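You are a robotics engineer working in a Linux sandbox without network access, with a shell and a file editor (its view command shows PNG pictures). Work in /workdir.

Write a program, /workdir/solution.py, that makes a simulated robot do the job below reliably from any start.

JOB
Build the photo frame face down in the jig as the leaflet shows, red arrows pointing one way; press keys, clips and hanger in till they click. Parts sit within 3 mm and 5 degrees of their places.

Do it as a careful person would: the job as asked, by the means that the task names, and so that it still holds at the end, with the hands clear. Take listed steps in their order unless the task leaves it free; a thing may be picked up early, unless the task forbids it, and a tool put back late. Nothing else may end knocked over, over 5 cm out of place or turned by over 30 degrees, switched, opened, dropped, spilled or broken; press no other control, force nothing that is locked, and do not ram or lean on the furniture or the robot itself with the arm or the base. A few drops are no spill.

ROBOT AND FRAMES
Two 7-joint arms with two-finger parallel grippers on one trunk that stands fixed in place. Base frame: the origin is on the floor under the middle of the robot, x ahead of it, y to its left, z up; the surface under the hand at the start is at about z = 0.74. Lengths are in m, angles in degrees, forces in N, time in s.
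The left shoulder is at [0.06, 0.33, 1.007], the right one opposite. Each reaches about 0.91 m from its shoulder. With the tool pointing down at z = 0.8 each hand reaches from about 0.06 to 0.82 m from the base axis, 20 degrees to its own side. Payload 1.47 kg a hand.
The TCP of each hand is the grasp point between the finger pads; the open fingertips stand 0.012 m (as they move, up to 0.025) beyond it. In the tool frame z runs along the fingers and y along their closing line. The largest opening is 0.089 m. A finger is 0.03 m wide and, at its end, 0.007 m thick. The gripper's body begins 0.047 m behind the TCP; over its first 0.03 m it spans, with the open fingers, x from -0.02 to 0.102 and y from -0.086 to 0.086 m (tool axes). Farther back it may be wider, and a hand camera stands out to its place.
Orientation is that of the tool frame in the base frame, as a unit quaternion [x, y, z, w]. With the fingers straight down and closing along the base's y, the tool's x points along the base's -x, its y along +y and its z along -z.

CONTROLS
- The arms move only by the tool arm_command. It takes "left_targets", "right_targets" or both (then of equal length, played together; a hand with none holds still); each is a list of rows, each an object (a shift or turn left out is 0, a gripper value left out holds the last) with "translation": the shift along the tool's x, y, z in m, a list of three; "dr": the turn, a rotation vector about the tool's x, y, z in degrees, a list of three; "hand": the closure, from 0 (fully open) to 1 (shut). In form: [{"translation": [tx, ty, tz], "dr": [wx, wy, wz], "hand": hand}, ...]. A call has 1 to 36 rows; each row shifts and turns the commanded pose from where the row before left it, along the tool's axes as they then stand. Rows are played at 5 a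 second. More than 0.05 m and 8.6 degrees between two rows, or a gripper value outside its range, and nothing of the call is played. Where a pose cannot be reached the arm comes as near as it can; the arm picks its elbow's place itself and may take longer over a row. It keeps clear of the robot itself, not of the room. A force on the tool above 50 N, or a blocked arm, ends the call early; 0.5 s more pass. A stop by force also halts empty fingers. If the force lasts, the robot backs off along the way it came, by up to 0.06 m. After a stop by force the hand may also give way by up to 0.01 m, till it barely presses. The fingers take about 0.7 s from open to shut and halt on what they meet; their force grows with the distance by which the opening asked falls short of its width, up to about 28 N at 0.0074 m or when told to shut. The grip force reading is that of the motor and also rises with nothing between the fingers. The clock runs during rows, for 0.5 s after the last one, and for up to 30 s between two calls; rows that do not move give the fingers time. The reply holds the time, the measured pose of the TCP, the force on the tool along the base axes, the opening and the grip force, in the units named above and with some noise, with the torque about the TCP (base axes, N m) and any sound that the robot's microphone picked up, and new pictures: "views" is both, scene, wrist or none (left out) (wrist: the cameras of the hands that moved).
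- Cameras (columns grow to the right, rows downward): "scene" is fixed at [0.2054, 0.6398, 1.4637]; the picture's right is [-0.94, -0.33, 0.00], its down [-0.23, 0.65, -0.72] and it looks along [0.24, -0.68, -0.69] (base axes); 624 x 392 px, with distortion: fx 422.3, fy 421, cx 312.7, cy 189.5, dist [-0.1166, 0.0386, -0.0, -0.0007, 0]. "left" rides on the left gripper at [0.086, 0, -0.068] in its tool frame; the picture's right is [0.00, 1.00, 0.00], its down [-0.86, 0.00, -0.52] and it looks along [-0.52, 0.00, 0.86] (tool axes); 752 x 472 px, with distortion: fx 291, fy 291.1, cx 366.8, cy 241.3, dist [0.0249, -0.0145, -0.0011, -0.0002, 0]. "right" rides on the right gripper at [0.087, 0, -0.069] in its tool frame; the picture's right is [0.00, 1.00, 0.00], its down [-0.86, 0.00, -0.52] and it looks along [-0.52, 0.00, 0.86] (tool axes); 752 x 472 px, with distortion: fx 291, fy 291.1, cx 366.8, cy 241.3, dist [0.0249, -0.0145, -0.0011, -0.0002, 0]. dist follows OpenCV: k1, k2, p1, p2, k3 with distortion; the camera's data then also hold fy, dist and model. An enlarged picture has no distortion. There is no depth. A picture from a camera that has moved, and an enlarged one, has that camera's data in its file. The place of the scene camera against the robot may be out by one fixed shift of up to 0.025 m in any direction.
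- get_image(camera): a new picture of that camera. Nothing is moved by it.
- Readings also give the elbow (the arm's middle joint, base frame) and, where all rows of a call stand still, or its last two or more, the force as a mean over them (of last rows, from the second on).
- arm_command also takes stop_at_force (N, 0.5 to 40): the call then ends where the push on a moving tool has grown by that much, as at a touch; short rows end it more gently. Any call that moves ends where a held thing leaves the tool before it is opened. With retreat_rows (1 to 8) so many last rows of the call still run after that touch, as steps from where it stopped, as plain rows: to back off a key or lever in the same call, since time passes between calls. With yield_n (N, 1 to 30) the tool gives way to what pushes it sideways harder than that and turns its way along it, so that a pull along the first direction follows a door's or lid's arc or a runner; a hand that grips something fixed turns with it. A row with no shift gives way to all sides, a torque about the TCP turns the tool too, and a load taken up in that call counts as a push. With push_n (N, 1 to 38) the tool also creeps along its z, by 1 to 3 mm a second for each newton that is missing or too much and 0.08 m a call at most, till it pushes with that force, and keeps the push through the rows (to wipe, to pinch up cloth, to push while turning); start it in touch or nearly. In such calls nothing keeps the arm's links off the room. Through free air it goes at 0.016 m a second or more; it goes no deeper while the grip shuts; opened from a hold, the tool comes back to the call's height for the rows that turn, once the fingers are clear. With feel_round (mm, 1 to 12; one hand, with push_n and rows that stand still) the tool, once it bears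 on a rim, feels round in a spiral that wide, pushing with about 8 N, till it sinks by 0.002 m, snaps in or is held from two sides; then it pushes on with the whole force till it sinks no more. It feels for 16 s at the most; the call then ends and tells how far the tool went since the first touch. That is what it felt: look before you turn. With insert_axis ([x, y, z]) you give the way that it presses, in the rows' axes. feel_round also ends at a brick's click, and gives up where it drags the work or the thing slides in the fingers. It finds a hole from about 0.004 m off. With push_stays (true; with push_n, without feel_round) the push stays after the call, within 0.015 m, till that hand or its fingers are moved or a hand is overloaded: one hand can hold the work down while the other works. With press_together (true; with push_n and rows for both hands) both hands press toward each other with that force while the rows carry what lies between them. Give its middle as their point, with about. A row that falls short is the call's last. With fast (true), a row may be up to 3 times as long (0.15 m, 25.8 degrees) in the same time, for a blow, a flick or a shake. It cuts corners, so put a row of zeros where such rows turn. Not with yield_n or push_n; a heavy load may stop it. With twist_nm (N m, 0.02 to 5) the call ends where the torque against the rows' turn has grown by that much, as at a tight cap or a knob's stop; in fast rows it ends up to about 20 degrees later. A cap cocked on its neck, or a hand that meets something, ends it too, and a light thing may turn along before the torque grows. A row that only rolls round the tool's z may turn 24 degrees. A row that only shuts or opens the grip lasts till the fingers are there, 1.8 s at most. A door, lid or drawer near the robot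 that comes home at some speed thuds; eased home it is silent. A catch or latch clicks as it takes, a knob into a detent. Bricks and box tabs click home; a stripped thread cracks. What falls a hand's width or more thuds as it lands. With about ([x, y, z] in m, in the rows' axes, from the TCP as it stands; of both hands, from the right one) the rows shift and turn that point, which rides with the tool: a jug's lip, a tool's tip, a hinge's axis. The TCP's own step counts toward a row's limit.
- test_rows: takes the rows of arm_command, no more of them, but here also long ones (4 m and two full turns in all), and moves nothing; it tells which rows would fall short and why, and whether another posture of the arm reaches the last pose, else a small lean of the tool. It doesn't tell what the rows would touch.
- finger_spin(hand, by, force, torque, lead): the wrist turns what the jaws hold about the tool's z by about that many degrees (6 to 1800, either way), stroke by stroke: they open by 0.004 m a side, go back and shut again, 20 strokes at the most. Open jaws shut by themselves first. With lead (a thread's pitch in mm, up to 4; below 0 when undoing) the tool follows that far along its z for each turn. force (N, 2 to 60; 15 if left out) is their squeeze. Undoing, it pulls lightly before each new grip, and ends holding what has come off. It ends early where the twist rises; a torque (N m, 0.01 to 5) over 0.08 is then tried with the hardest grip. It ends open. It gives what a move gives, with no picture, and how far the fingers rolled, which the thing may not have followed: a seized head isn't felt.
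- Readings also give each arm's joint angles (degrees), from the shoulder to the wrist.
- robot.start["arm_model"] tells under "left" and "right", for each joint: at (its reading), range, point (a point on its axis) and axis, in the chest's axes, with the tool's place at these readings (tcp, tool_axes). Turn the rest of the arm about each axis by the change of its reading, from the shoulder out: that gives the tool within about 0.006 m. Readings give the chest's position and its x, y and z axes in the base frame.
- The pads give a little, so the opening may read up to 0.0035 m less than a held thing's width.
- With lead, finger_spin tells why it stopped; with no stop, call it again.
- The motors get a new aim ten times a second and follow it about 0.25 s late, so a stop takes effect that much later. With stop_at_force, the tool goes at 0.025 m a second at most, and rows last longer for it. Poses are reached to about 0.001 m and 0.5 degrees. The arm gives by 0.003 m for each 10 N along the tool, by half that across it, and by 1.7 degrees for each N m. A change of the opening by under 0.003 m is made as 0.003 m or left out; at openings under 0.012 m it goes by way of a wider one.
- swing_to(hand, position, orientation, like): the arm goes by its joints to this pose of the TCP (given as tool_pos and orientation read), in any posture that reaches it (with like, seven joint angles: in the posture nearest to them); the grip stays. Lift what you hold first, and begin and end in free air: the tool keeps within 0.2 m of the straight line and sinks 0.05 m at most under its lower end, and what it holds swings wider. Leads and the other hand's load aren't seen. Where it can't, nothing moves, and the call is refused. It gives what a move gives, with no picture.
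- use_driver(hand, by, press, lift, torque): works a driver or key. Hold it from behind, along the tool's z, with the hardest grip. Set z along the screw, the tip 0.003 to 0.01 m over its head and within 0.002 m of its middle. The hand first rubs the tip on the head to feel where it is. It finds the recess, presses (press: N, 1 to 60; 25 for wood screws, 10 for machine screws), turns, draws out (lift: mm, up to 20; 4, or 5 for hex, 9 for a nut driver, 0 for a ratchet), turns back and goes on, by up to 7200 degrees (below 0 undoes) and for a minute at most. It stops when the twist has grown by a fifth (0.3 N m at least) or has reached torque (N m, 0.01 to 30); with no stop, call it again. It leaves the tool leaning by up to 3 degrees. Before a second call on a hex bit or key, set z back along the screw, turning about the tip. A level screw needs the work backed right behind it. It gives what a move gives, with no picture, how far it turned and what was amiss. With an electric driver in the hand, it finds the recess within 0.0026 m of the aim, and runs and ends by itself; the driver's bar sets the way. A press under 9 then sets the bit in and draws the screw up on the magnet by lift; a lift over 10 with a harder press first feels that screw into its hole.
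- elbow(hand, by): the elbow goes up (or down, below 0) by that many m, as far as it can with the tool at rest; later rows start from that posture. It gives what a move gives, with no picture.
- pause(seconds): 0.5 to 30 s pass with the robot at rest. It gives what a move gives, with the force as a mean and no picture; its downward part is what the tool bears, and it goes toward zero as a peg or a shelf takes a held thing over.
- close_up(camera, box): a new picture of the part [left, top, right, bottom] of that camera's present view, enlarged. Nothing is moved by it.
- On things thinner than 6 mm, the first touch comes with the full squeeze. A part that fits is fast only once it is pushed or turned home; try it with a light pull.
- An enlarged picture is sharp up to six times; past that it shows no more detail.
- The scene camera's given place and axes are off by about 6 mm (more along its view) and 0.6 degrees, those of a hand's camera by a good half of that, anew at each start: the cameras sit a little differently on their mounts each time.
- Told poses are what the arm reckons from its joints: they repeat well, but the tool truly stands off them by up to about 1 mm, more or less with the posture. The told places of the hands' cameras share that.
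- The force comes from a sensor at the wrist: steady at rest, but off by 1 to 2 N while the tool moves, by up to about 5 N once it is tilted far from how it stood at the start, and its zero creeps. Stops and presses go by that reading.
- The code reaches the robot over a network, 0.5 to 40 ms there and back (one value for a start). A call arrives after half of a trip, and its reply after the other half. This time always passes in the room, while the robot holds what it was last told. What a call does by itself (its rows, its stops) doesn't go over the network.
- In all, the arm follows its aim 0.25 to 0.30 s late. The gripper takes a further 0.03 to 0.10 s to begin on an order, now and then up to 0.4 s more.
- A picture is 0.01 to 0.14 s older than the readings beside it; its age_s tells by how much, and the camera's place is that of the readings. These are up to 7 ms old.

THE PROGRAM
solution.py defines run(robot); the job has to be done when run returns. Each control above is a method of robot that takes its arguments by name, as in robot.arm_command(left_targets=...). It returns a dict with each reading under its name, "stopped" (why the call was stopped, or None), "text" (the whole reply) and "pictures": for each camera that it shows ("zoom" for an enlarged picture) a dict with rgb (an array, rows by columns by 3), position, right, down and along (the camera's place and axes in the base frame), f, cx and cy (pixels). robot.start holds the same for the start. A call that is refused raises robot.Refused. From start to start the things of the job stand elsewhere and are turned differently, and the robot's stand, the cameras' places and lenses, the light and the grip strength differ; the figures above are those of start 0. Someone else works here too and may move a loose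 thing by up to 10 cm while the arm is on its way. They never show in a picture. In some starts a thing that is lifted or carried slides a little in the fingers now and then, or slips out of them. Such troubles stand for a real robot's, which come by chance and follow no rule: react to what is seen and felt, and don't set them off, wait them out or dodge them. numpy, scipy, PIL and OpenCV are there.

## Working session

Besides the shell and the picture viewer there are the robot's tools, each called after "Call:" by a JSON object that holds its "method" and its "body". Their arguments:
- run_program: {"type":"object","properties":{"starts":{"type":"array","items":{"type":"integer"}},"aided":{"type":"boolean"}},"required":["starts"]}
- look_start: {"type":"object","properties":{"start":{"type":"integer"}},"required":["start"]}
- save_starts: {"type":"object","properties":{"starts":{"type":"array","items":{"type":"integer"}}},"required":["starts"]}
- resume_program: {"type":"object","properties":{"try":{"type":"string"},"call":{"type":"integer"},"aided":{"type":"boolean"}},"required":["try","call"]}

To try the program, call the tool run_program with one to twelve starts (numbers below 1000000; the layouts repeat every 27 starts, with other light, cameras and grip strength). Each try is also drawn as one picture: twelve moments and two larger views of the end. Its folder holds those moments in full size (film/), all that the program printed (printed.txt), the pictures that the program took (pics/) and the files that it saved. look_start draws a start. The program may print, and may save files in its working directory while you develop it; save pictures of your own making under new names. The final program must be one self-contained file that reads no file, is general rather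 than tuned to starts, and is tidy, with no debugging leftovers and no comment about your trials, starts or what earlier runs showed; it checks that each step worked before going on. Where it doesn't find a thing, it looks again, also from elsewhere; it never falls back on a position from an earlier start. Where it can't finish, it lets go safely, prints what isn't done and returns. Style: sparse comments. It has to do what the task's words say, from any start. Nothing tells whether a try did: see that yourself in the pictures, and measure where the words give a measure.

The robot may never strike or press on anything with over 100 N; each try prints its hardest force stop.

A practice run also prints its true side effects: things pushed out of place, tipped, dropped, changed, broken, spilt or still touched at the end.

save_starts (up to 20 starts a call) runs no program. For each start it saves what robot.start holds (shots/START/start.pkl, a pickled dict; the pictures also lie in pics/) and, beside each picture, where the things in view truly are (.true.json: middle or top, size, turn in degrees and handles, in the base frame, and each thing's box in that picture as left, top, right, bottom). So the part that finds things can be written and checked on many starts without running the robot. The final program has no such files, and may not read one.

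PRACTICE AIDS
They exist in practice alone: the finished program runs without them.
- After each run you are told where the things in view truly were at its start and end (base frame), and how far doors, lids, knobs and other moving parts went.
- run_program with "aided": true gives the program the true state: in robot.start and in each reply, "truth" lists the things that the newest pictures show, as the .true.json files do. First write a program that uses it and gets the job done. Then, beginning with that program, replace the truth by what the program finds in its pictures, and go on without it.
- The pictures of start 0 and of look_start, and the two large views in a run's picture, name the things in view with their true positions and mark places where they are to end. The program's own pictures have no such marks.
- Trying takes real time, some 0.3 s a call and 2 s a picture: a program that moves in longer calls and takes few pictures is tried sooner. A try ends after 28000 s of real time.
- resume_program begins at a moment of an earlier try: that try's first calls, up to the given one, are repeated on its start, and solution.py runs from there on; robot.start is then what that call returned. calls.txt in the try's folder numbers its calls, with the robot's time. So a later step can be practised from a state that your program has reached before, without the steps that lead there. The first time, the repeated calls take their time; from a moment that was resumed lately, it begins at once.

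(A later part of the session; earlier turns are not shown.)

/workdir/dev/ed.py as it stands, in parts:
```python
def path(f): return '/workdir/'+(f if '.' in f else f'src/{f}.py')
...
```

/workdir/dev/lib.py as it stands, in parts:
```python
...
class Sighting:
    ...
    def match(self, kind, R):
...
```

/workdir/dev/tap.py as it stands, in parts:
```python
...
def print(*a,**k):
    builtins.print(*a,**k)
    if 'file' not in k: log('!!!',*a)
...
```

Call:
{"method": "run_program", "body": {"starts": [318,319,320,321,322,323,324,325,326,327,328,329]}}

```text
start 318: the program ran to its end; ended at 1893 s after 1118 calls; force stops 0; side effects: none; picture: runs/055_start318/film.png
truly, at the start (base frame, m): short frame rail middle [0.505, 0.205, 0.759], turned 0.0 degrees; long frame rail middle [0.505, 0.133, 0.759], turned 0.0 degrees; short frame rail middle [0.505, 0.277, 0.759], turned 0.0 degrees; long frame rail middle [0.477, 0.414, 0.752], turned -180.0 degrees; small glass pane middle [0.58, -0.247, 0.775], turned 0.0 degrees; mounted photo middle [0.45, -0.247, 0.775], turned 0.0 degrees; photo back middle [0.52, -0.402, 0.776], turned -90.0 degrees; bow tie key middle [0.322, 0.011, 0.755], turned 101.0 degrees; back clip middle [0.421, -0.336, 0.754], turned 32.0 degrees; bow tie key middle [0.305, 0.274, 0.746], turned 20.0 degrees; back clip middle [0.353, -0.173, 0.76], turned -8.0 degrees; bow tie key middle [0.349, 0.183, 0.755], turned -98.0 degrees; back clip middle [0.659, -0.315, 0.745], turned 118.0 degrees; bow tie key middle [0.63, 0.234, 0.755], turned 55.0 degrees; back clip middle [0.416, -0.453, 0.754], turned 34.0 degrees; toothed brass hanger middle [0.566, -0.151, 0.754], turned 5.0 degrees
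truly, at the end (base frame, m): short frame rail middle [0.584, -0.033, 0.768], turned -90.0 degrees; long frame rail middle [0.495, 0.031, 0.768], turned 0.0 degrees; short frame rail middle [0.406, -0.032, 0.768], turned 90.0 degrees; long frame rail middle [0.495, -0.097, 0.768], turned 180.0 degrees; small glass pane middle [0.495, -0.033, 0.771], turned 90.0 degrees; mounted photo middle [0.495, -0.032, 0.773], turned -90.0 degrees; photo back middle [0.495, -0.033, 0.776], turned -91.0 degrees; bow tie key middle [0.587, -0.1, 0.772], turned -90.0 degrees; back clip middle [0.495, 0.021, 0.78], turned 0.0 degrees; bow tie key middle [0.403, 0.035, 0.772], turned 89.0 degrees; back clip middle [0.495, -0.087, 0.78], turned 180.0 degrees; back clip middle [0.574, -0.033, 0.78], turned -90.0 degrees; bow tie key middle [0.587, 0.034, 0.772], turned 1.0 degrees; back clip middle [0.416, -0.032, 0.78], turned 90.0 degrees; toothed brass hanger middle [0.545, -0.034, 0.779], turned -90.0 degrees
Looking again: the fingers did not close on the hanger.
The frame is built.

start 319: the program ran to its end; ended at 2505 s after 1386 calls; force stops 0; side effects: none; picture: runs/055_start319/film.png
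truly, at the start (base frame, m): short frame rail middle [0.655, 0.255, 0.759], turned 0.0 degrees; long frame rail middle [0.672, 0.177, 0.759], turned -16.0 degrees; short frame rail middle [0.655, 0.327, 0.759], turned 0.0 degrees; long frame rail middle [0.678, 0.4, 0.759], turned -6.0 degrees; small glass pane middle [0.73, -0.197, 0.775], turned 0.0 degrees; mounted photo middle [0.6, -0.197, 0.775], turned 0.0 degrees; photo back middle [0.67, -0.352, 0.776], turned -90.0 degrees; bow tie key middle [0.489, 0.36, 0.755], turned 80.0 degrees; back clip middle [0.54, -0.155, 0.754], turned 171.0 degrees; bow tie key middle [0.512, 0.166, 0.755], turned 27.0 degrees; back clip middle [0.458, -0.359, 0.75], turned -177.0 degrees; bow tie key middle [0.515, 0.46, 0.748], turned -163.0 degrees; back clip middle [0.441, -0.111, 0.745], turned 178.0 degrees; bow tie key middle [0.494, 0.216, 0.755], turned -7.0 degrees; toothed brass hanger middle [0.453, -0.059, 0.745], turned 81.0 degrees; joining jig middle [0.645, 0.018, 0.76], turned -90.0 degrees
truly, at the end (base frame, m): short frame rail middle [0.734, 0.018, 0.768], turned -90.0 degrees; long frame rail middle [0.646, -0.046, 0.768], turned -180.0 degrees; short frame rail middle [0.556, 0.017, 0.768], turned 90.0 degrees; long frame rail middle [0.645, 0.082, 0.768], turned 0.0 degrees; small glass pane middle [0.645, 0.019, 0.771], turned 90.0 degrees; mounted photo middle [0.644, 0.018, 0.773], turned -90.0 degrees; photo back middle [0.646, 0.019, 0.776], turned -90.0 degrees; bow tie key middle [0.554, -0.05, 0.772], turned 0.0 degrees; back clip middle [0.645, 0.072, 0.78], turned 1.0 degrees; bow tie key middle [0.738, -0.049, 0.772], turned 90.0 degrees; back clip middle [0.566, 0.017, 0.78],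 turned 90.0 degrees; bow tie key middle [0.553, 0.084, 0.772], turned -89.0 degrees; back clip middle [0.724, 0.018, 0.78], turned -89.0 degrees; bow tie key middle [0.737, 0.086, 0.772], turned 1.0 degrees; back clip middle [0.646, -0.036, 0.78], turned -180.0 degrees; toothed brass hanger middle [0.696, 0.019, 0.779], turned 90.0 degrees
Looking again: the key slipped out.
Looking again: the key slipped out.
Looking again: the key was the wrong way up.
The frame is built.

start 320: the program ran to its end; ended at 2031 s after 1145 calls; force stops 0; side effects: none; picture: runs/055_start320/film.png
truly, at the start (base frame, m): short frame rail middle [0.455, 0.155, 0.759], turned 0.0 degrees; long frame rail middle [0.245, 0.013, 0.75], turned 90.0 degrees; short frame rail middle [0.501, 0.226, 0.759], turned 16.0 degrees; long frame rail middle [0.455, 0.299, 0.759], turned 0.0 degrees; small glass pane middle [0.53, -0.297, 0.775], turned 0.0 degrees; mounted photo middle [0.4, -0.297, 0.775], turned 0.0 degrees; photo back middle [0.47, -0.452, 0.776], turned -90.0 degrees; bow tie key middle [0.255, 0.288, 0.746], turned -69.0 degrees; back clip middle [0.618, -0.354, 0.745], turned -157.0 degrees; bow tie key middle [0.394, 0.07, 0.755], turned -149.0 degrees; back clip middle [0.323, -0.373, 0.761], turned 101.0 degrees; bow tie key middle [0.583, 0.102, 0.755], turned 16.0 degrees; back clip middle [0.47, -0.267, 0.754], turned -151.0 degrees; bow tie key middle [0.456, 0.092, 0.755], turned -91.0 degrees; back clip middle [0.554, -0.39, 0.754], turned -101.0 degrees; toothed brass hanger middle [0.374, -0.399, 0.754], turned -53.0 degrees
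truly, at the end (base frame, m): short frame rail middle [0.533, -0.083, 0.768], turned -90.0 degrees; long frame rail middle [0.444, -0.147, 0.768], turned 180.0 degrees; short frame rail middle [0.355, -0.083, 0.768], turned 90.0 degrees; long frame rail middle [0.444, -0.019, 0.768], turned 0.0 degrees; small glass pane middle [0.443, -0.084, 0.771], turned 90.0 degrees; mounted photo middle [0.444, -0.082, 0.773], turned -90.0 degrees; photo back middle [0.445, -0.083, 0.776], turned -90.0 degrees; bow tie key middle [0.352, -0.016, 0.772], turned -90.0 degrees; back clip middle [0.523, -0.083, 0.78], turned -90.0 degrees; bow tie key middle [0.536, -0.016, 0.772], turned -180.0 degrees; back clip middle [0.444, -0.029, 0.78], turned 0.0 degrees; bow tie key middle [0.536, -0.15, 0.772], turned -90.0 degrees; back clip middle [0.444, -0.137, 0.78], turned 180.0 degrees; bow tie key middle [0.352, -0.15, 0.772], turned 180.0 degrees; back clip middle [0.365, -0.083, 0.78], turned 90.0 degrees; toothed brass hanger middle [0.495, -0.083, 0.779], turned 91.0 degrees
Looking again: the fingers did not close on the key.
Looking again: the clip was stuck.
The frame is built.

start 321: the program ran to its end; ended at 2317 s after 1319 calls; force stops 1, the hardest at 65 N; side effects: none; picture: runs/055_start321/film.png
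truly, at the start (base frame, m): short frame rail middle [0.455, 0.105, 0.759], turned 0.0 degrees; long frame rail middle [0.503, 0.013, 0.759], turned -170.0 degrees; short frame rail middle [0.522, 0.184, 0.759], turned -176.0 degrees; long frame rail middle [0.585, 0.272, 0.759], turned 175.0 degrees; small glass pane middle [0.53, -0.347, 0.775], turned 0.0 degrees; mounted photo middle [0.4, -0.347, 0.775], turned 0.0 degrees; photo back middle [0.47, -0.502, 0.776], turned -90.0 degrees; bow tie key middle [0.25, 0.014, 0.745], turned -102.0 degrees; back clip middle [0.241, -0.484, 0.745], turned 88.0 degrees; bow tie key middle [0.337, 0.227, 0.755], turned 178.0 degrees; back clip middle [0.256, -0.023, 0.745], turned -19.0 degrees; bow tie key middle [0.295, 0.014, 0.755], turned 97.0 degrees; back clip middle [0.308, -0.555, 0.754], turned 91.0 degrees; bow tie key middle [0.349, 0.191, 0.755], turned -40.0 degrees; back clip middle [0.285, -0.46, 0.754], turned 60.0 degrees; toothed brass hanger middle [0.582, -0.473, 0.754], turned -69.0 degrees
truly, at the end (base frame, m): short frame rail middle [0.534, -0.132, 0.768], turned -90.0 degrees; long frame rail middle [0.445, -0.196, 0.768], turned -180.0 degrees; short frame rail middle [0.356, -0.132, 0.768], turned 90.0 degrees; long frame rail middle [0.445, -0.068, 0.768], turned 0.0 degrees; small glass pane middle [0.445, -0.133, 0.771], turned -90.0 degrees; mounted photo middle [0.445, -0.132, 0.773], turned -90.0 degrees; photo back middle [0.445, -0.132, 0.776], turned -89.0 degrees; bow tie key middle [0.353, -0.065, 0.772], turned 90.0 degrees; back clip middle [0.524, -0.132, 0.78], turned -89.0 degrees; bow tie key middle [0.353, -0.2, 0.772], turned 0.0 degrees; back clip middle [0.445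, -0.186, 0.78], turned 180.0 degrees; bow tie key middle [0.538, -0.199, 0.772], turned 89.0 degrees; back clip middle [0.366, -0.132, 0.78], turned 90.0 degrees; bow tie key middle [0.537, -0.064, 0.772], turned -180.0 degrees; back clip middle [0.445, -0.078, 0.78], turned 0.0 degrees; toothed brass hanger middle [0.495, -0.131, 0.779], turned -89.0 degrees
Looking again: the fingers did not close on the key.
Looking again: the key was the wrong way up.
Looking again: the fingers did not close on the key.
The frame is built.

start 322: the program ran to its end; ended at 2279 s after 1322 calls; force stops 0; side effects: none; picture: runs/055_start322/film.png
truly, at the start (base frame, m): short frame rail middle [0.555, 0.155, 0.759], turned 0.0 degrees; long frame rail middle [0.555, 0.083, 0.759], turned 0.0 degrees; short frame rail middle [0.555, 0.227, 0.759], turned 0.0 degrees; long frame rail middle [0.592, 0.354, 0.759], turned 134.0 degrees; small glass pane middle [0.63, -0.297, 0.775], turned 0.0 degrees; mounted photo middle [0.5, -0.297, 0.775], turned 0.0 degrees; photo back middle [0.57, -0.452, 0.776], turned -90.0 degrees; bow tie key middle [0.402, 0.117, 0.755], turned 67.0 degrees; back clip middle [0.334, -0.212, 0.745], turned -176.0 degrees; bow tie key middle [0.47, 0.281, 0.755], turned -1.0 degrees; back clip middle [0.357, -0.453, 0.745], turned -155.0 degrees; bow tie key middle [0.355, 0.147, 0.746], turned -127.0 degrees; back clip middle [0.368, -0.344, 0.754], turned 24.0 degrees; bow tie key middle [0.357, 0.362, 0.745], turned -105.0 degrees; back clip middle [0.445, -0.37, 0.754], turned -111.0 degrees; toothed brass hanger middle [0.483, -0.46, 0.754], turned 81.0 degrees
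truly, at the end (base frame, m): short frame rail middle [0.634, -0.082, 0.768], turned -90.0 degrees; long frame rail middle [0.545, -0.146, 0.768], turned -180.0 degrees; short frame rail middle [0.456, -0.082, 0.768], turned 90.0 degrees; long frame rail middle [0.545, -0.018, 0.768], turned 0.0 degrees; small glass pane middle [0.546, -0.083, 0.771], turned 90.0 degrees; mounted photo middle [0.546, -0.082, 0.773], turned -90.0 degrees; photo back middle [0.546, -0.083, 0.776], turned -90.0 degrees; bow tie key middle [0.638, -0.149, 0.772], turned 89.0 degrees; back clip middle [0.545, -0.136, 0.78], turned -180.0 degrees; bow tie key middle [0.637, -0.015, 0.772], turned 0.0 degrees; back clip middle [0.466, -0.082, 0.78], turned 90.0 degrees; bow tie key middle [0.453, -0.149, 0.772], turned -180.0 degrees; back clip middle [0.624, -0.082, 0.78], turned -90.0 degrees; bow tie key middle [0.453, -0.015, 0.772], turned -91.0 degrees; back clip middle [0.545, -0.028, 0.78], turned 1.0 degrees; toothed brass hanger middle [0.596, -0.083, 0.779], turned 90.0 degrees
Looking again: the key was the wrong way up.
Looking again: the clip slipped out.
Looking again: the clip slipped out.
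Looking again: the clip slipped out.
The frame is built.

start 323: the program ran to its end; ended at 1959 s after 1122 calls; force stops 0; side effects: none; picture: runs/055_start323/film.png
truly, at the start (base frame, m): short frame rail middle [0.555, 0.155, 0.759], turned 0.0 degrees; long frame rail middle [0.555, 0.083, 0.759], turned 0.0 degrees; short frame rail middle [0.604, 0.246, 0.759], turned -162.0 degrees; long frame rail middle [0.508, 0.366, 0.755], turned 167.0 degrees; small glass pane middle [0.63, -0.297, 0.775], turned 0.0 degrees; mounted photo middle [0.5, -0.297, 0.775], turned 0.0 degrees; photo back middle [0.57, -0.452, 0.776], turned -90.0 degrees; bow tie key middle [0.381, 0.108, 0.755], turned -83.0 degrees; back clip middle [0.614, -0.209, 0.754], turned -71.0 degrees; bow tie key middle [0.495, 0.27, 0.755], turned 22.0 degrees; back clip middle [0.44, -0.267, 0.754], turned 162.0 degrees; bow tie key middle [0.354, 0.327, 0.746], turned 151.0 degrees; back clip middle [0.342, -0.433, 0.745], turned 159.0 degrees; bow tie key middle [0.451, 0.253, 0.755], turned 98.0 degrees; back clip middle [0.376, -0.066, 0.754], turned -6.0 degrees; toothed brass hanger middle [0.353, -0.246, 0.744], turned 66.0 degrees
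truly, at the end (base frame, m): short frame rail middle [0.635, -0.082, 0.768], turned -90.0 degrees; long frame rail middle [0.546, -0.018, 0.768], turned 0.0 degrees; short frame rail middle [0.457, -0.082, 0.768], turned 90.0 degrees; long frame rail middle [0.546, -0.146, 0.768], turned 180.0 degrees; small glass pane middle [0.545, -0.082, 0.771], turned 90.0 degrees; mounted photo middle [0.547, -0.082, 0.773], turned -90.0 degrees; photo back middle [0.545, -0.081, 0.776], turned -90.0 degrees; bow tie key middle [0.638, -0.149, 0.772], turned -90.0 degrees; back clip middle [0.546, -0.136, 0.78], turned 180.0 degrees; bow tie key middle [0.454, -0.149, 0.772], turned 0.0 degrees; back clip middle [0.625, -0.082, 0.78], turned -90.0 degrees; bow tie key middle [0.454, -0.015, 0.772], turned 89.0 degrees; back clip middle [0.467, -0.082, 0.78], turned 89.0 degrees; bow tie key middle [0.638, -0.015, 0.772], turned -1.0 degrees; back clip middle [0.546, -0.028, 0.78], turned 0.0 degrees; toothed brass hanger middle [0.595, -0.081, 0.779], turned 90.0 degrees
The frame is built.

start 324: the program ran to its end; ended at 2156 s after 1159 calls; force stops 0; side effects: none; picture: runs/055_start324/film.png
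truly, at the start (base frame, m): short frame rail middle [0.555, 0.155, 0.759], turned 0.0 degrees; long frame rail middle [0.555, 0.083, 0.759], turned 0.0 degrees; short frame rail middle [0.555, 0.227, 0.759], turned 0.0 degrees; long frame rail middle [0.555, 0.299, 0.759], turned 0.0 degrees; small glass pane middle [0.63, -0.297, 0.775], turned 0.0 degrees; mounted photo middle [0.5, -0.297, 0.775], turned 0.0 degrees; photo back middle [0.57, -0.452, 0.776], turned -90.0 degrees; bow tie key middle [0.511, 0.342, 0.755], turned -149.0 degrees; back clip middle [0.334, 0.028, 0.745], turned 136.0 degrees; bow tie key middle [0.377, 0.052, 0.755], turned 133.0 degrees; back clip middle [0.334, -0.396, 0.745], turned -170.0 degrees; bow tie key middle [0.379, 0.261, 0.755], turned -180.0 degrees; back clip middle [0.426, -0.48, 0.754], turned 168.0 degrees; bow tie key middle [0.407, 0.323, 0.755], turned -90.0 degrees; back clip middle [0.485, -0.458, 0.754], turned -148.0 degrees; toothed brass hanger middle [0.663, -0.413, 0.754], turned 42.0 degrees
truly, at the end (base frame, m): short frame rail middle [0.635, -0.082, 0.768], turned -90.0 degrees; long frame rail middle [0.546, -0.146, 0.768], turned -180.0 degrees; short frame rail middle [0.457, -0.083, 0.768], turned 90.0 degrees; long frame rail middle [0.546, -0.018, 0.768], turned 0.0 degrees; small glass pane middle [0.546, -0.083, 0.771], turned 90.0 degrees; mounted photo middle [0.545, -0.082, 0.773], turned -90.0 degrees; photo back middle [0.547, -0.083, 0.776], turned -90.0 degrees; bow tie key middle [0.453, -0.016, 0.772], turned -90.0 degrees; back clip middle [0.546, -0.136, 0.78], turned -180.0 degrees; bow tie key middle [0.638, -0.149, 0.772], turned 89.0 degrees; back clip middle [0.546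, -0.028, 0.78], turned 0.0 degrees; bow tie key middle [0.638, -0.015, 0.772], turned 0.0 degrees; back clip middle [0.467, -0.083, 0.78], turned 90.0 degrees; bow tie key middle [0.454, -0.15, 0.772], turned 0.0 degrees; back clip middle [0.625, -0.082, 0.78], turned -90.0 degrees; toothed brass hanger middle [0.597, -0.083, 0.779], turned 90.0 degrees
The frame is built.

start 325: the program ran to its end; ended at 1837 s after 1075 calls; force stops 0; side effects: none; picture: runs/055_start325/film.png
truly, at the start (base frame, m): short frame rail middle [0.505, 0.205, 0.759], turned 0.0 degrees; long frame rail middle [0.295, 0.081, 0.75], turned 90.0 degrees; short frame rail middle [0.505, 0.277, 0.759], turned 0.0 degrees; long frame rail middle [0.505, 0.349, 0.759], turned 0.0 degrees; small glass pane middle [0.58, -0.247, 0.775], turned 0.0 degrees; mounted photo middle [0.45, -0.247, 0.775], turned 0.0 degrees; photo back middle [0.52, -0.402, 0.776], turned -90.0 degrees; bow tie key middle [0.396, 0.255, 0.755], turned -106.0 degrees; back clip middle [0.292, -0.157, 0.745], turned -178.0 degrees; bow tie key middle [0.347, 0.412, 0.746], turned 49.0 degrees; back clip middle [0.614, -0.419, 0.754], turned 125.0 degrees; bow tie key middle [0.328, 0.291, 0.755], turned 20.0 degrees; back clip middle [0.608, -0.393, 0.754], turned -77.0 degrees; bow tie key middle [0.594, 0.395, 0.755], turned -54.0 degrees; back clip middle [0.574, -0.16, 0.754], turned 130.0 degrees; toothed brass hanger middle [0.513, -0.48, 0.748], turned 124.0 degrees
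truly, at the end (base frame, m): short frame rail middle [0.585, -0.031, 0.768], turned -90.0 degrees; long frame rail middle [0.496, -0.095, 0.768], turned -180.0 degrees; short frame rail middle [0.406, -0.031, 0.768], turned 90.0 degrees; long frame rail middle [0.495, 0.033, 0.768], turned 0.0 degrees; small glass pane middle [0.497, -0.032, 0.771], turned 90.0 degrees; mounted photo middle [0.496, -0.031, 0.773], turned -90.0 degrees; photo back middle [0.496, -0.032, 0.776], turned -90.0 degrees; back clip middle [0.495, 0.023, 0.78], turned -1.0 degrees; bow tie key middle [0.403, 0.036, 0.772], turned 89.0 degrees; back clip middle [0.416, -0.031, 0.78], turned 90.0 degrees; bow tie key middle [0.404, -0.099, 0.772], turned -179.0 degrees; back clip middle [0.575, -0.031, 0.78], turned -90.0 degrees; bow tie key middle [0.587, 0.036, 0.772], turned -179.0 degrees; back clip middle [0.496, -0.085, 0.78], turned -180.0 degrees; toothed brass hanger middle [0.546, -0.032, 0.779], turned -90.0 degrees; keepsake button middle [0.333, 0.488, 0.75], turned -90.0 degrees
The frame is built.

start 326: the program ran to its end; ended at 2011 s after 1149 calls; force stops 0; side effects: none; picture: runs/055_start326/film.png
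truly, at the start (base frame, m): short frame rail middle [0.455, 0.155, 0.759], turned 0.0 degrees; long frame rail middle [0.455, 0.083, 0.759], turned 0.0 degrees; short frame rail middle [0.52, 0.218, 0.759], turned 173.0 degrees; long frame rail middle [0.412, 0.364, 0.759], turned 130.0 degrees; small glass pane middle [0.53, -0.297, 0.775], turned 0.0 degrees; mounted photo middle [0.4, -0.297, 0.775], turned 0.0 degrees; photo back middle [0.47, -0.452, 0.776], turned -90.0 degrees; bow tie key middle [0.336, 0.136, 0.755], turned -129.0 degrees; back clip middle [0.258, -0.034, 0.746], turned -180.0 degrees; bow tie key middle [0.267, 0.36, 0.745], turned -9.0 degrees; back clip middle [0.37, -0.451, 0.754], turned -58.0 degrees; bow tie key middle [0.253, 0.267, 0.746], turned 113.0 degrees; back clip middle [0.434, -0.208, 0.754], turned -96.0 degrees; bow tie key middle [0.337, 0.238, 0.755], turned 15.0 degrees; back clip middle [0.301, -0.452, 0.764], turned 20.0 degrees; toothed brass hanger middle [0.247, -0.205, 0.744], turned -125.0 degrees
truly, at the end (base frame, m): short frame rail middle [0.533, -0.082, 0.768], turned -90.0 degrees; long frame rail middle [0.445, -0.146, 0.768], turned -180.0 degrees; short frame rail middle [0.355, -0.082, 0.768], turned 90.0 degrees; long frame rail middle [0.444, -0.017, 0.768], turned 0.0 degrees; small glass pane middle [0.444, -0.082, 0.771], turned 90.0 degrees; mounted photo middle [0.445, -0.081, 0.773], turned -90.0 degrees; photo back middle [0.444, -0.081, 0.776], turned -90.0 degrees; bow tie key middle [0.536, -0.149, 0.772], turned -91.0 degrees; back clip middle [0.444, -0.027, 0.78], turned 1.0 degrees; bow tie key middle [0.352, -0.015, 0.772], turned 90.0 degrees; back clip middle [0.523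, -0.082, 0.78], turned -90.0 degrees; bow tie key middle [0.353, -0.149, 0.772], turned -180.0 degrees; back clip middle [0.445, -0.136, 0.78], turned -180.0 degrees; bow tie key middle [0.536, -0.014, 0.772], turned 0.0 degrees; back clip middle [0.365, -0.082, 0.78], turned 90.0 degrees; toothed brass hanger middle [0.494, -0.08, 0.779], turned 91.0 degrees
Looking again: the clip is not where it was.
The frame is built.

start 327: the program ran to its end; ended at 2175 s after 1210 calls; force stops 0; side effects: none; picture: runs/055_start327/film.png
truly, at the start (base frame, m): short frame rail middle [0.605, 0.205, 0.759], turned 0.0 degrees; long frame rail middle [0.605, 0.133, 0.759], turned 0.0 degrees; short frame rail middle [0.605, 0.277, 0.759], turned 0.0 degrees; long frame rail middle [0.638, 0.391, 0.759], turned 179.0 degrees; small glass pane middle [0.68, -0.247, 0.775], turned 0.0 degrees; mounted photo middle [0.55, -0.247, 0.775], turned 0.0 degrees; photo back middle [0.62, -0.402, 0.776], turned -90.0 degrees; bow tie key middle [0.495, 0.257, 0.755], turned 106.0 degrees; back clip middle [0.383, -0.41, 0.745], turned 68.0 degrees; bow tie key middle [0.4, 0.111, 0.746], turned -116.0 degrees; back clip middle [0.471, -0.475, 0.741], turned -105.0 degrees; bow tie key middle [0.686, 0.332, 0.755], turned -81.0 degrees; bow tie key middle [0.744, 0.135, 0.755], turned -61.0 degrees; back clip middle [0.515, -0.377, 0.754], turned -42.0 degrees; toothed brass hanger middle [0.402, -0.143, 0.75], turned -166.0 degrees; joining jig middle [0.595, -0.032, 0.76], turned -90.0 degrees
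truly, at the end (base frame, m): short frame rail middle [0.684, -0.031, 0.768], turned -90.0 degrees; long frame rail middle [0.596, -0.096, 0.768], turned -180.0 degrees; short frame rail middle [0.506, -0.033, 0.768], turned 90.0 degrees; long frame rail middle [0.595, 0.032, 0.768], turned 0.0 degrees; small glass pane middle [0.595, -0.031, 0.771], turned 90.0 degrees; mounted photo middle [0.595, -0.033, 0.773], turned -90.0 degrees; photo back middle [0.595, -0.031, 0.776], turned -90.0 degrees; bow tie key middle [0.687, 0.036, 0.772], turned 0.0 degrees; back clip middle [0.674, -0.031, 0.78], turned -90.0 degrees; bow tie key middle [0.503, 0.034, 0.772], turned -90.0 degrees; back clip middle [0.516, -0.033, 0.78], turned 90.0 degrees; bow tie key middle [0.504, -0.1, 0.772], turned -178.0 degrees; back clip middle [0.595, 0.022, 0.78], turned 0.0 degrees; back clip middle [0.595, -0.086, 0.78], turned -179.0 degrees; toothed brass hanger middle [0.645, -0.031, 0.779], turned -90.0 degrees
Looking again: the key slipped out.
Looking again: the key was the wrong way up.
The frame is built.

start 328: the program ran to its end; ended at 2241 s after 1262 calls; force stops 0; side effects: none; picture: runs/055_start328/film.png
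truly, at the start (base frame, m): short frame rail middle [0.655, 0.255, 0.759], turned 0.0 degrees; long frame rail middle [0.655, 0.183, 0.759], turned 0.0 degrees; short frame rail middle [0.615, 0.322, 0.759], turned 11.0 degrees; long frame rail middle [0.548, 0.433, 0.759], turned -172.0 degrees; small glass pane middle [0.73, -0.197, 0.775], turned 0.0 degrees; mounted photo middle [0.6, -0.197, 0.775], turned 0.0 degrees; photo back middle [0.67, -0.352, 0.776], turned -90.0 degrees; bow tie key middle [0.453, 0.13, 0.745], turned -77.0 degrees; back clip middle [0.538, -0.306, 0.754], turned -25.0 degrees; bow tie key middle [0.48, 0.191, 0.755], turned 60.0 degrees; back clip middle [0.453, 0.016, 0.745], turned -65.0 degrees; bow tie key middle [0.518, 0.254, 0.755], turned 127.0 degrees; back clip middle [0.561, -0.398, 0.754], turned -63.0 degrees; bow tie key middle [0.765, 0.236, 0.755], turned -144.0 degrees; back clip middle [0.453, -0.072, 0.748], turned 166.0 degrees; toothed brass hanger middle [0.667, -0.234, 0.754], turned 76.0 degrees
truly, at the end (base frame, m): short frame rail middle [0.734, 0.017, 0.768], turned -90.0 degrees; long frame rail middle [0.645, -0.046, 0.768], turned 180.0 degrees; short frame rail middle [0.555, 0.018, 0.768], turned 90.0 degrees; long frame rail middle [0.645, 0.082, 0.768], turned 0.0 degrees; small glass pane middle [0.645, 0.018, 0.771], turned 90.0 degrees; mounted photo middle [0.644, 0.017, 0.773], turned -90.0 degrees; photo back middle [0.645, 0.017, 0.776], turned -91.0 degrees; bow tie key middle [0.553, 0.085, 0.772], turned 90.0 degrees; back clip middle [0.724, 0.017, 0.78], turned -90.0 degrees; bow tie key middle [0.552, -0.049, 0.772], turned -1.0 degrees; back clip middle [0.645, 0.072,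 0.78], turned 0.0 degrees; bow tie key middle [0.737, 0.085, 0.772], turned 178.0 degrees; back clip middle [0.565, 0.018, 0.78], turned 90.0 degrees; back clip middle [0.645, -0.036, 0.78], turned 180.0 degrees; toothed brass hanger middle [0.695, 0.017, 0.779], turned -90.0 degrees; keepsake button middle [0.483, 0.538, 0.75], turned -90.0 degrees
Looking again: the key was the wrong way up.
The frame is built.

start 329: the program ran to its end; ended at 2211 s after 1223 calls; force stops 0; side effects: none; picture: runs/055_start329/film.png
truly, at the start (base frame, m): short frame rail middle [0.605, 0.305, 0.759], turned 0.0 degrees; long frame rail middle [0.605, 0.233, 0.759], turned 0.0 degrees; short frame rail middle [0.605, 0.377, 0.759], turned 0.0 degrees; long frame rail middle [0.605, 0.449, 0.759], turned 0.0 degrees; small glass pane middle [0.68, -0.147, 0.775], turned 0.0 degrees; mounted photo middle [0.55, -0.147, 0.775], turned 0.0 degrees; photo back middle [0.62, -0.302, 0.776], turned -90.0 degrees; bow tie key middle [0.613, 0.494, 0.755], turned -109.0 degrees; back clip middle [0.498, -0.308, 0.754], turned 177.0 degrees; bow tie key middle [0.491, 0.317, 0.755], turned 150.0 degrees; back clip middle [0.489, -0.246, 0.754], turned 149.0 degrees; bow tie key middle [0.406, 0.166, 0.745], turned 106.0 degrees; back clip middle [0.734, -0.273, 0.754], turned 31.0 degrees; bow tie key middle [0.429, 0.12, 0.755], turned -59.0 degrees; back clip middle [0.4, -0.02, 0.745], turned -8.0 degrees; toothed brass hanger middle [0.595, -0.371, 0.749], turned 46.0 degrees
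truly, at the end (base frame, m): short frame rail middle [0.685, 0.067, 0.768], turned -90.0 degrees; long frame rail middle [0.596, 0.003, 0.768], turned -180.0 degrees; short frame rail middle [0.506, 0.067, 0.768], turned 90.0 degrees; long frame rail middle [0.596, 0.131, 0.768], turned 0.0 degrees; small glass pane middle [0.597, 0.066, 0.771], turned -90.0 degrees; mounted photo middle [0.596, 0.066, 0.773], turned -90.0 degrees; photo back middle [0.597, 0.066, 0.776], turned -90.0 degrees; bow tie key middle [0.504, 0.0, 0.772], turned -180.0 degrees; back clip middle [0.516, 0.067, 0.78], turned 90.0 degrees; bow tie key middle [0.688, 0.134, 0.772], turned -179.0 degrees; back clip middle [0.596, 0.121, 0.78], turned 0.0 degrees; bow tie key middle [0.503, 0.134, 0.772], turned 90.0 degrees; back clip middle [0.675, 0.067, 0.78], turned -89.0 degrees; bow tie key middle [0.688, 0.0, 0.772], turned -91.0 degrees; back clip middle [0.596, 0.013, 0.78], turned -180.0 degrees; toothed brass hanger middle [0.647, 0.066, 0.779], turned -90.0 degrees
Looking again: the key was the wrong way up.
The frame is built.
```

```bash
cd /workdir && md5sum solution.py final_candidate_1.py && ls runs | tail -14 && ls runs/055_start321 && cat runs/055_start321/printed.txt | tail -60
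```

```text
1e8ccc3044d4247e4b28ac40687451a2  solution.py
1e8ccc3044d4247e4b28ac40687451a2  final_candidate_1.py
053_start317
054_start314
055_start318
055_start319
055_start320
055_start321
055_start322
055_start323
055_start324
055_start325
055_start326
055_start327
055_start328
055_start329
calls.txt
film
film.png
pics
printed.txt
solution.py
Looking again: the fingers did not close on the key.
Looking again: the key was the wrong way up.
Looking again: the fingers did not close on the key.
The frame is built.
```

View /workdir/runs/055_start318/film.png

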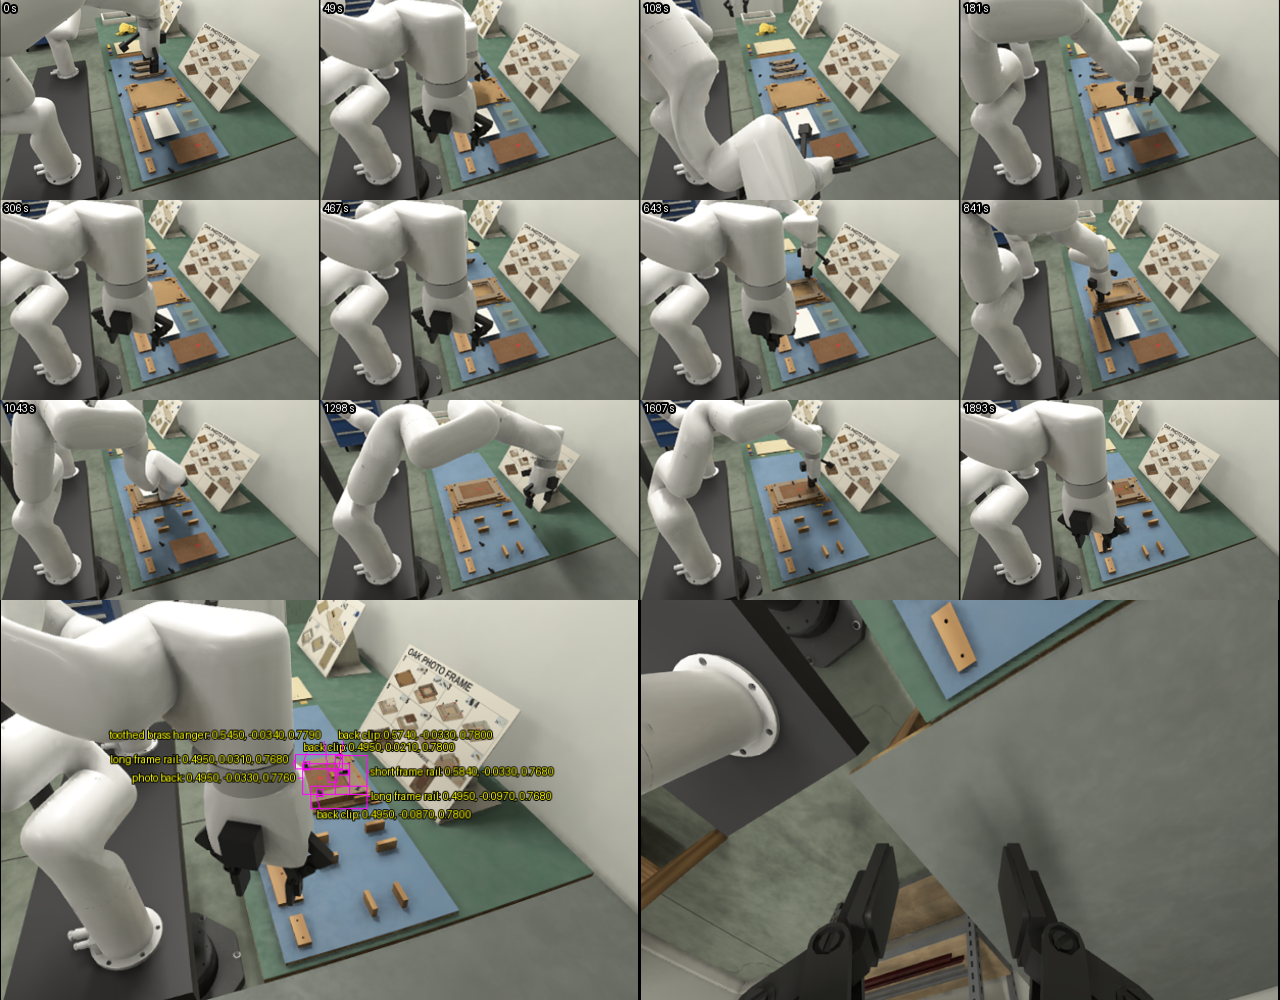

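```bash
cd /workdir && for s in 318 325 327 328; do echo == $s; ls runs/055_start$s/pics | grep png | tail -8 | tr '\n' ' '; echo; tail -12 runs/055_start$s/calls.txt | cut -c1-200; done; echo; grep -n -i -E "force|stop" runs/055_start321/calls.txt | cut -c1-220 | head -40
```

```text
== 318
952_zoom.png 955_zoom.png 960_zoom.png 963_zoom.png 966_zoom.png 982_zoom.png 985_zoom.png 999_zoom.png 
1107 1877.7 s arm_command
1108 1878.6 s arm_command
1109 1879.8 s arm_command
1110 1881.8 s arm_command
1111 1882.8 s pause
1112 1882.8 s close_up
1113 1885.0 s arm_command
1114 1886.0 s pause
1115 1886.0 s close_up
1116 1888.1 s arm_command
1117 1891.5 s swing_to
1118 1892.7 s arm_command
== 325
937_zoom.png 953_zoom.png 956_zoom.png 957_zoom.png 974_zoom.png 977_zoom.png 993_zoom.png 996_zoom.png 
1064 1820.6 s arm_command
1065 1823.2 s arm_command
1066 1824.5 s arm_command
1067 1825.4 s arm_command
1068 1826.6 s arm_command
1069 1828.6 s arm_command
1070 1829.6 s pause
1071 1829.6 s close_up
1072 1831.8 s arm_command
1073 1832.8 s pause
1074 1832.8 s close_up
1075 1837.1 s arm_command
== 327
975_zoom.png 978_zoom.png 981_zoom.png 985_zoom.png 989_zoom.png 992_zoom.png 995_zoom.png 999_zoom.png 
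1199 2158.5 s arm_command
1200 2161.1 s arm_command
1201 2162.4 s arm_command
1202 2163.4 s arm_command
1203 2164.6 s arm_command
1204 2166.8 s arm_command
1205 2167.8 s pause
1206 2167.8 s close_up
1207 2170.0 s arm_command
1208 2171.0 s pause
1209 2171.0 s close_up
1210 2175.4 s arm_command
== 328
974_zoom.png 978_zoom.png 981_zoom.png 985_zoom.png 989_zoom.png 992_zoom.png 995_zoom.png 999_zoom.png 
1246 2224.2 s arm_command
1247 2225.2 s arm_command
1248 2226.4 s arm_command
1249 2229.8 s arm_command
1250 2230.8 s pause
1251 2230.8 s close_up
1252 2233.2 s arm_command
1253 2234.2 s pause
1254 2234.2 s close_up
1255 2236.5 s arm_command
1256 2240.2 s swing_to
1257 2241.4 s arm_command
```

```bash
cd /workdir && grep -n "^def \|^class \|^    def " solution.py | sed -n 1,400p | cut -c1-140 | tail -120; tail -80 solution.py
```

```text
1121:def pad_places(kind, grip, R):
1146:def best_grasp(kind, grip, R, scenes, margin):
1168:def grasps(arms, kind, grips, down, scenes, margin=0.0015):
1193:def rough_grips(kind, T):
1204:def warmth(rgb):
1209:def paleness(rgb):
1213:def dullness(rgb):
1218:def yellowness(rgb):
1223:def edge_field(image, scale):
1231:def colour_edges(rgb):
1235:def shrunk(image, times, blur=0.7):
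1240:def flat_search(view, z, outline, yaws, colour, count, cell):
1272:def shows_arrow(view, P, radius):
1280:def in_full_view(model, view, T):
1285:def fit_flat(kind, views, T):
1299:def slots_shown(kind, views, T):
1313:def fit_fallen(kind, views, T, floor, overturned):
1338:def flat_poses(views, kinds, mat):
1352:def leaflet_foot(view, J):
1367:def spots(view, z, shade):
1393:def attitudes(kind, resting):
1407:class Sighting:
1411:    def __init__(self, views, P, shade):
1433:    def match(self, kind, R):
1445:    def best(self, kind, resting):
1468:class Part:
1469:    def __init__(self, kind, T):
1474:    def centre(self):
1478:    def poses(self):
1481:    def invert(self):
1485:    def choose(self, options):
1492:class Bench:
1495:    def __init__(self, robot):
1504:    def park(self, arm):
1514:    def use(self, arm):
1523:    def arms_for(self, P):
1526:    def remember(self, kind, T):
1535:    def forget(self, part):
1541:    def known(self, kind):
1544:    def placed(self, kinds):
1547:    def plausible(self, kind, T):
1559:    def spot_jig(self):
1572:    def fence(self, foot):
1582:    def calibrate(self, arm):
1590:    def locate(self):
1620:    def follow_board(self, motion):
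1629:    def close_views(self, P, span, distance, count, arm=None, facing=EZ):
1650:    def sweep(self, near, tilt):
1673:    def landing(self, ray):
1678:    def small_leads(self, view):
1693:    def inspect_small(self, P, shade):
1711:    def follow_up(self, leads, least, enough=lambda: False):
1726:    def inspect_flat(self, P, kinds, guess=None, again=True):
1751:    def inspect_fallen(self, P, kind, again=True):
1768:    def gather(self, kind, count, near):
1797:def around(T, radius):
1801:def refit(model, views, T, sigma, P, frame=None, widest=2.5):
1809:class Hands(Bench):
1810:    def two_views(self, arm, hover, then, gap, P, span):
1826:    def shut_on(self, arm, kind, width):
1832:    def let_go(self, arm, spare=0.006):
1837:    def rise(self, arm):
1840:    def close_in(self, arm, T):
1852:    def pick(self, part, grasp, rough=False):
1876:    def lift(self, arm):
1887:    def work_loose(self, arm):
1900:    def take_hold(self, arm, kind, seen, grasp):
1905:    def look_in_hand(self, arm):
1934:    def set_down(self, arm):
1968:    def meeting(self, kind, give, take):
1995:    def hand_over(self, give, take, S):
2026:    def direct_grasp(self, part, place, grips, margin=0.0015):
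2033:    def slanting_grasp(self, key):
2040:    def handover_grasps(self, part, place):
2059:    def take(self, part, place):
2092:def on_edge(P, side, lean, gap):
2097:class Pinch:
2100:    def __init__(self, kind, inward, along, pitch, flip):
2111:    def tool(self, pitch, gap, play):
2117:    def propped(self, S, pitch):
2121:    def entering(self, S, rim, sense):
2128:    def lowering(self, S, G, rim):
2144:class Builder(Hands):
2147:    def __init__(self, robot):
2152:    def jig_in(self, views, marks, J, P):
2160:    def sight_jig(self, arm, T, P, gap=None, marks=FRAME_EDGES, height=0.03, span=0.06):
2174:    def sight_place(self, arm, place, *how):
2181:    def put_rail(self, arm, place):
2209:    def dab(self, arm, T, depth):
2219:    def peck(self, arm, T, entry):
2247:    def put_small(self, arm, place):
2268:    def touch_poses(self, points, gap=0.0, sides=None):
2280:    def feel_down(self, arm, T, gap=0.0):
2286:    def feel_heights(self, points, gap=0.0, sides=None):
2298:    def feel_key(self, place, clicks):
2309:    def press_key(self, place):
2324:    def draw_key(self, place):
2363:    def reject_key(self, arm):
2372:    def plan_pinch(self, part, place):
2407:    def take_sheet(self, arm, part, pinch, way):
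2422:    def watch_sheet(self, arm):
2449:    def carry_sheet(self, arm, pinch, S, rim):
2455:    def lay_down(self, arm, pinch, S, rim):
2476:    def put_sheet(self, part, place):
2490:    def seat_sheet(self, kind, place):
2502:    def sweep_rail(self, rail):
2514:    def fit_part(self, part, place):
2532:    def recover(self):
2545:    def take_stock(self):
2551:    def find(self, kind, count):
2566:    def fill(self, place, kind, count):
2581:    def misplaced(self, items, spot=None):
2596:    def check_rails(self):
2604:    def advance(self, items):
2629:    def step(self, items):
2641:    def build(self):
2647:    def stand_clear(self):
2655:def numbered(places):
2663:def name_of(place):
2667:def run(robot):
    def check_rails(self):
        """Strike off the rails that do not lie in their places; tells whether all do."""
        wrong = self.misplaced(self.home) if self.home else []
        for name in wrong:
            self.last_seen = (self.J @ self.home.pop(name)[1])[:3, 3]
            self.room.drop(name)
        return not wrong

    def advance(self, items):
        """Do the next thing for one step of the leaflet; tells whether the step is done."""
        self.recover()
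        if not self.located:
            self.locate()
            if items is STEPS[0]:
                self.check_rails()
        if not self.stocked:
            self.take_stock()
        missing = [name for name in items if name not in self.home]
        if not missing:
            for place in reversed(list(self.unpressed.values())):
                self.press_key(place)
            return items is not STEPS[0] or self.check_rails()
        kind, place = items[missing[0]]
        if self.pending is None:
            self.fill(place, kind, sum(items[name][0] is kind for name in missing))
        if self.pending is not None:
            is_home, self.pending = self.pending(), None
            if not is_home:
                raise Failed(f"the {kind.name} is not home")
            self.home[missing[0]], self.last_seen = (kind, place), None
            self.room.put(missing[0], self.J @ place, kind.boxes)
        return False

    def step(self, items):
        """Advance till the step is done, or twenty attempts in a row have brought no part home."""
        attempts, most = 0, len(self.home)
        while attempts < 20:
            try:
                if self.advance(items):
                    return
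            except self.troubles as trouble:
                print(f"Looking again: {trouble}.")
            attempts, most = (0, len(self.home)) if len(self.home) > most else (attempts + 1, most)
        raise Hopeless("too many attempts failed")

    def build(self):
        for items in STEPS:
            self.step(items)
        for name in self.misplaced({name: self.home[name] for name in self.placed((*RAILS, CLIP, HANGER))}):
            del self.home[name]

    def stand_clear(self):
        for action in (self.recover, *[functools.partial(self.park, arm) for arm in self.arms]):
            try:
                action()
            except self.troubles as trouble:
                print(f"While standing clear: {trouble}.")


def numbered(places):
    return {kind.name + (f" {i + 1}" if len(places) > 1 else ""): (kind, T) for i, (kind, T) in enumerate(places)}


STEPS = [numbered(places)
         for places in (RAIL_PLACES, KEY_PLACES, *[[p] for p in SHEET_PLACES], CLIP_PLACES, HANGER_PLACES)]


def name_of(place):
    return next(name for items in STEPS for name, (_, T) in items.items() if T is place)


def run(robot):
    builder = Builder(robot)
    try:
        builder.build()
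    except (*builder.troubles, Hopeless) as trouble:
        print(f"Stopped: {trouble}.")
    builder.stand_clear()
    missing = [name for items in STEPS for name in items if name not in builder.home or name in builder.unpressed]
    print("Not done: " + ", ".join(missing) + "." if missing else "The frame is built.")
```

```bash
cd /workdir && python3 - <<'E'
from PIL import Image, ImageDraw
import glob,os,re
tiles=[]
for s in (318,325,327,328):
    fs=sorted(glob.glob(f'runs/055_start{s}/pics/*.png'),key=lambda p:int(re.match(r'\d+',os.path.basename(p)).group()))
    for f in fs[-2:]:
        im=Image.open(f).convert('RGB'); print(f,im.size)
        im.thumbnail((700,480)); ImageDraw.Draw(im).text((4,4),f"{s} {os.path.basename(f)}",fill=(255,255,0))
        tiles.append(im)
W=max(t.width for t in tiles);H=max(t.height for t in tiles)
for k in range(2):
    m=Image.new('RGB',(2*W,2*H))
    for i,t in enumerate(tiles[4*k:4*k+4]): m.paste(t,((i%2)*W,(i//2)*H))
    m.save(f'/tmp/end_{k}.png')
E
```

```text
runs/055_start318/pics/1178_zoom.png (752, 472)
runs/055_start318/pics/1181_zoom.png (752, 472)
runs/055_start325/pics/1134_zoom.png (752, 472)
runs/055_start325/pics/1137_zoom.png (752, 472)
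runs/055_start327/pics/1275_zoom.png (752, 472)
runs/055_start327/pics/1278_zoom.png (752, 472)
runs/055_start328/pics/1326_zoom.png (752, 472)
runs/055_start328/pics/1329_zoom.png (752, 472)
```

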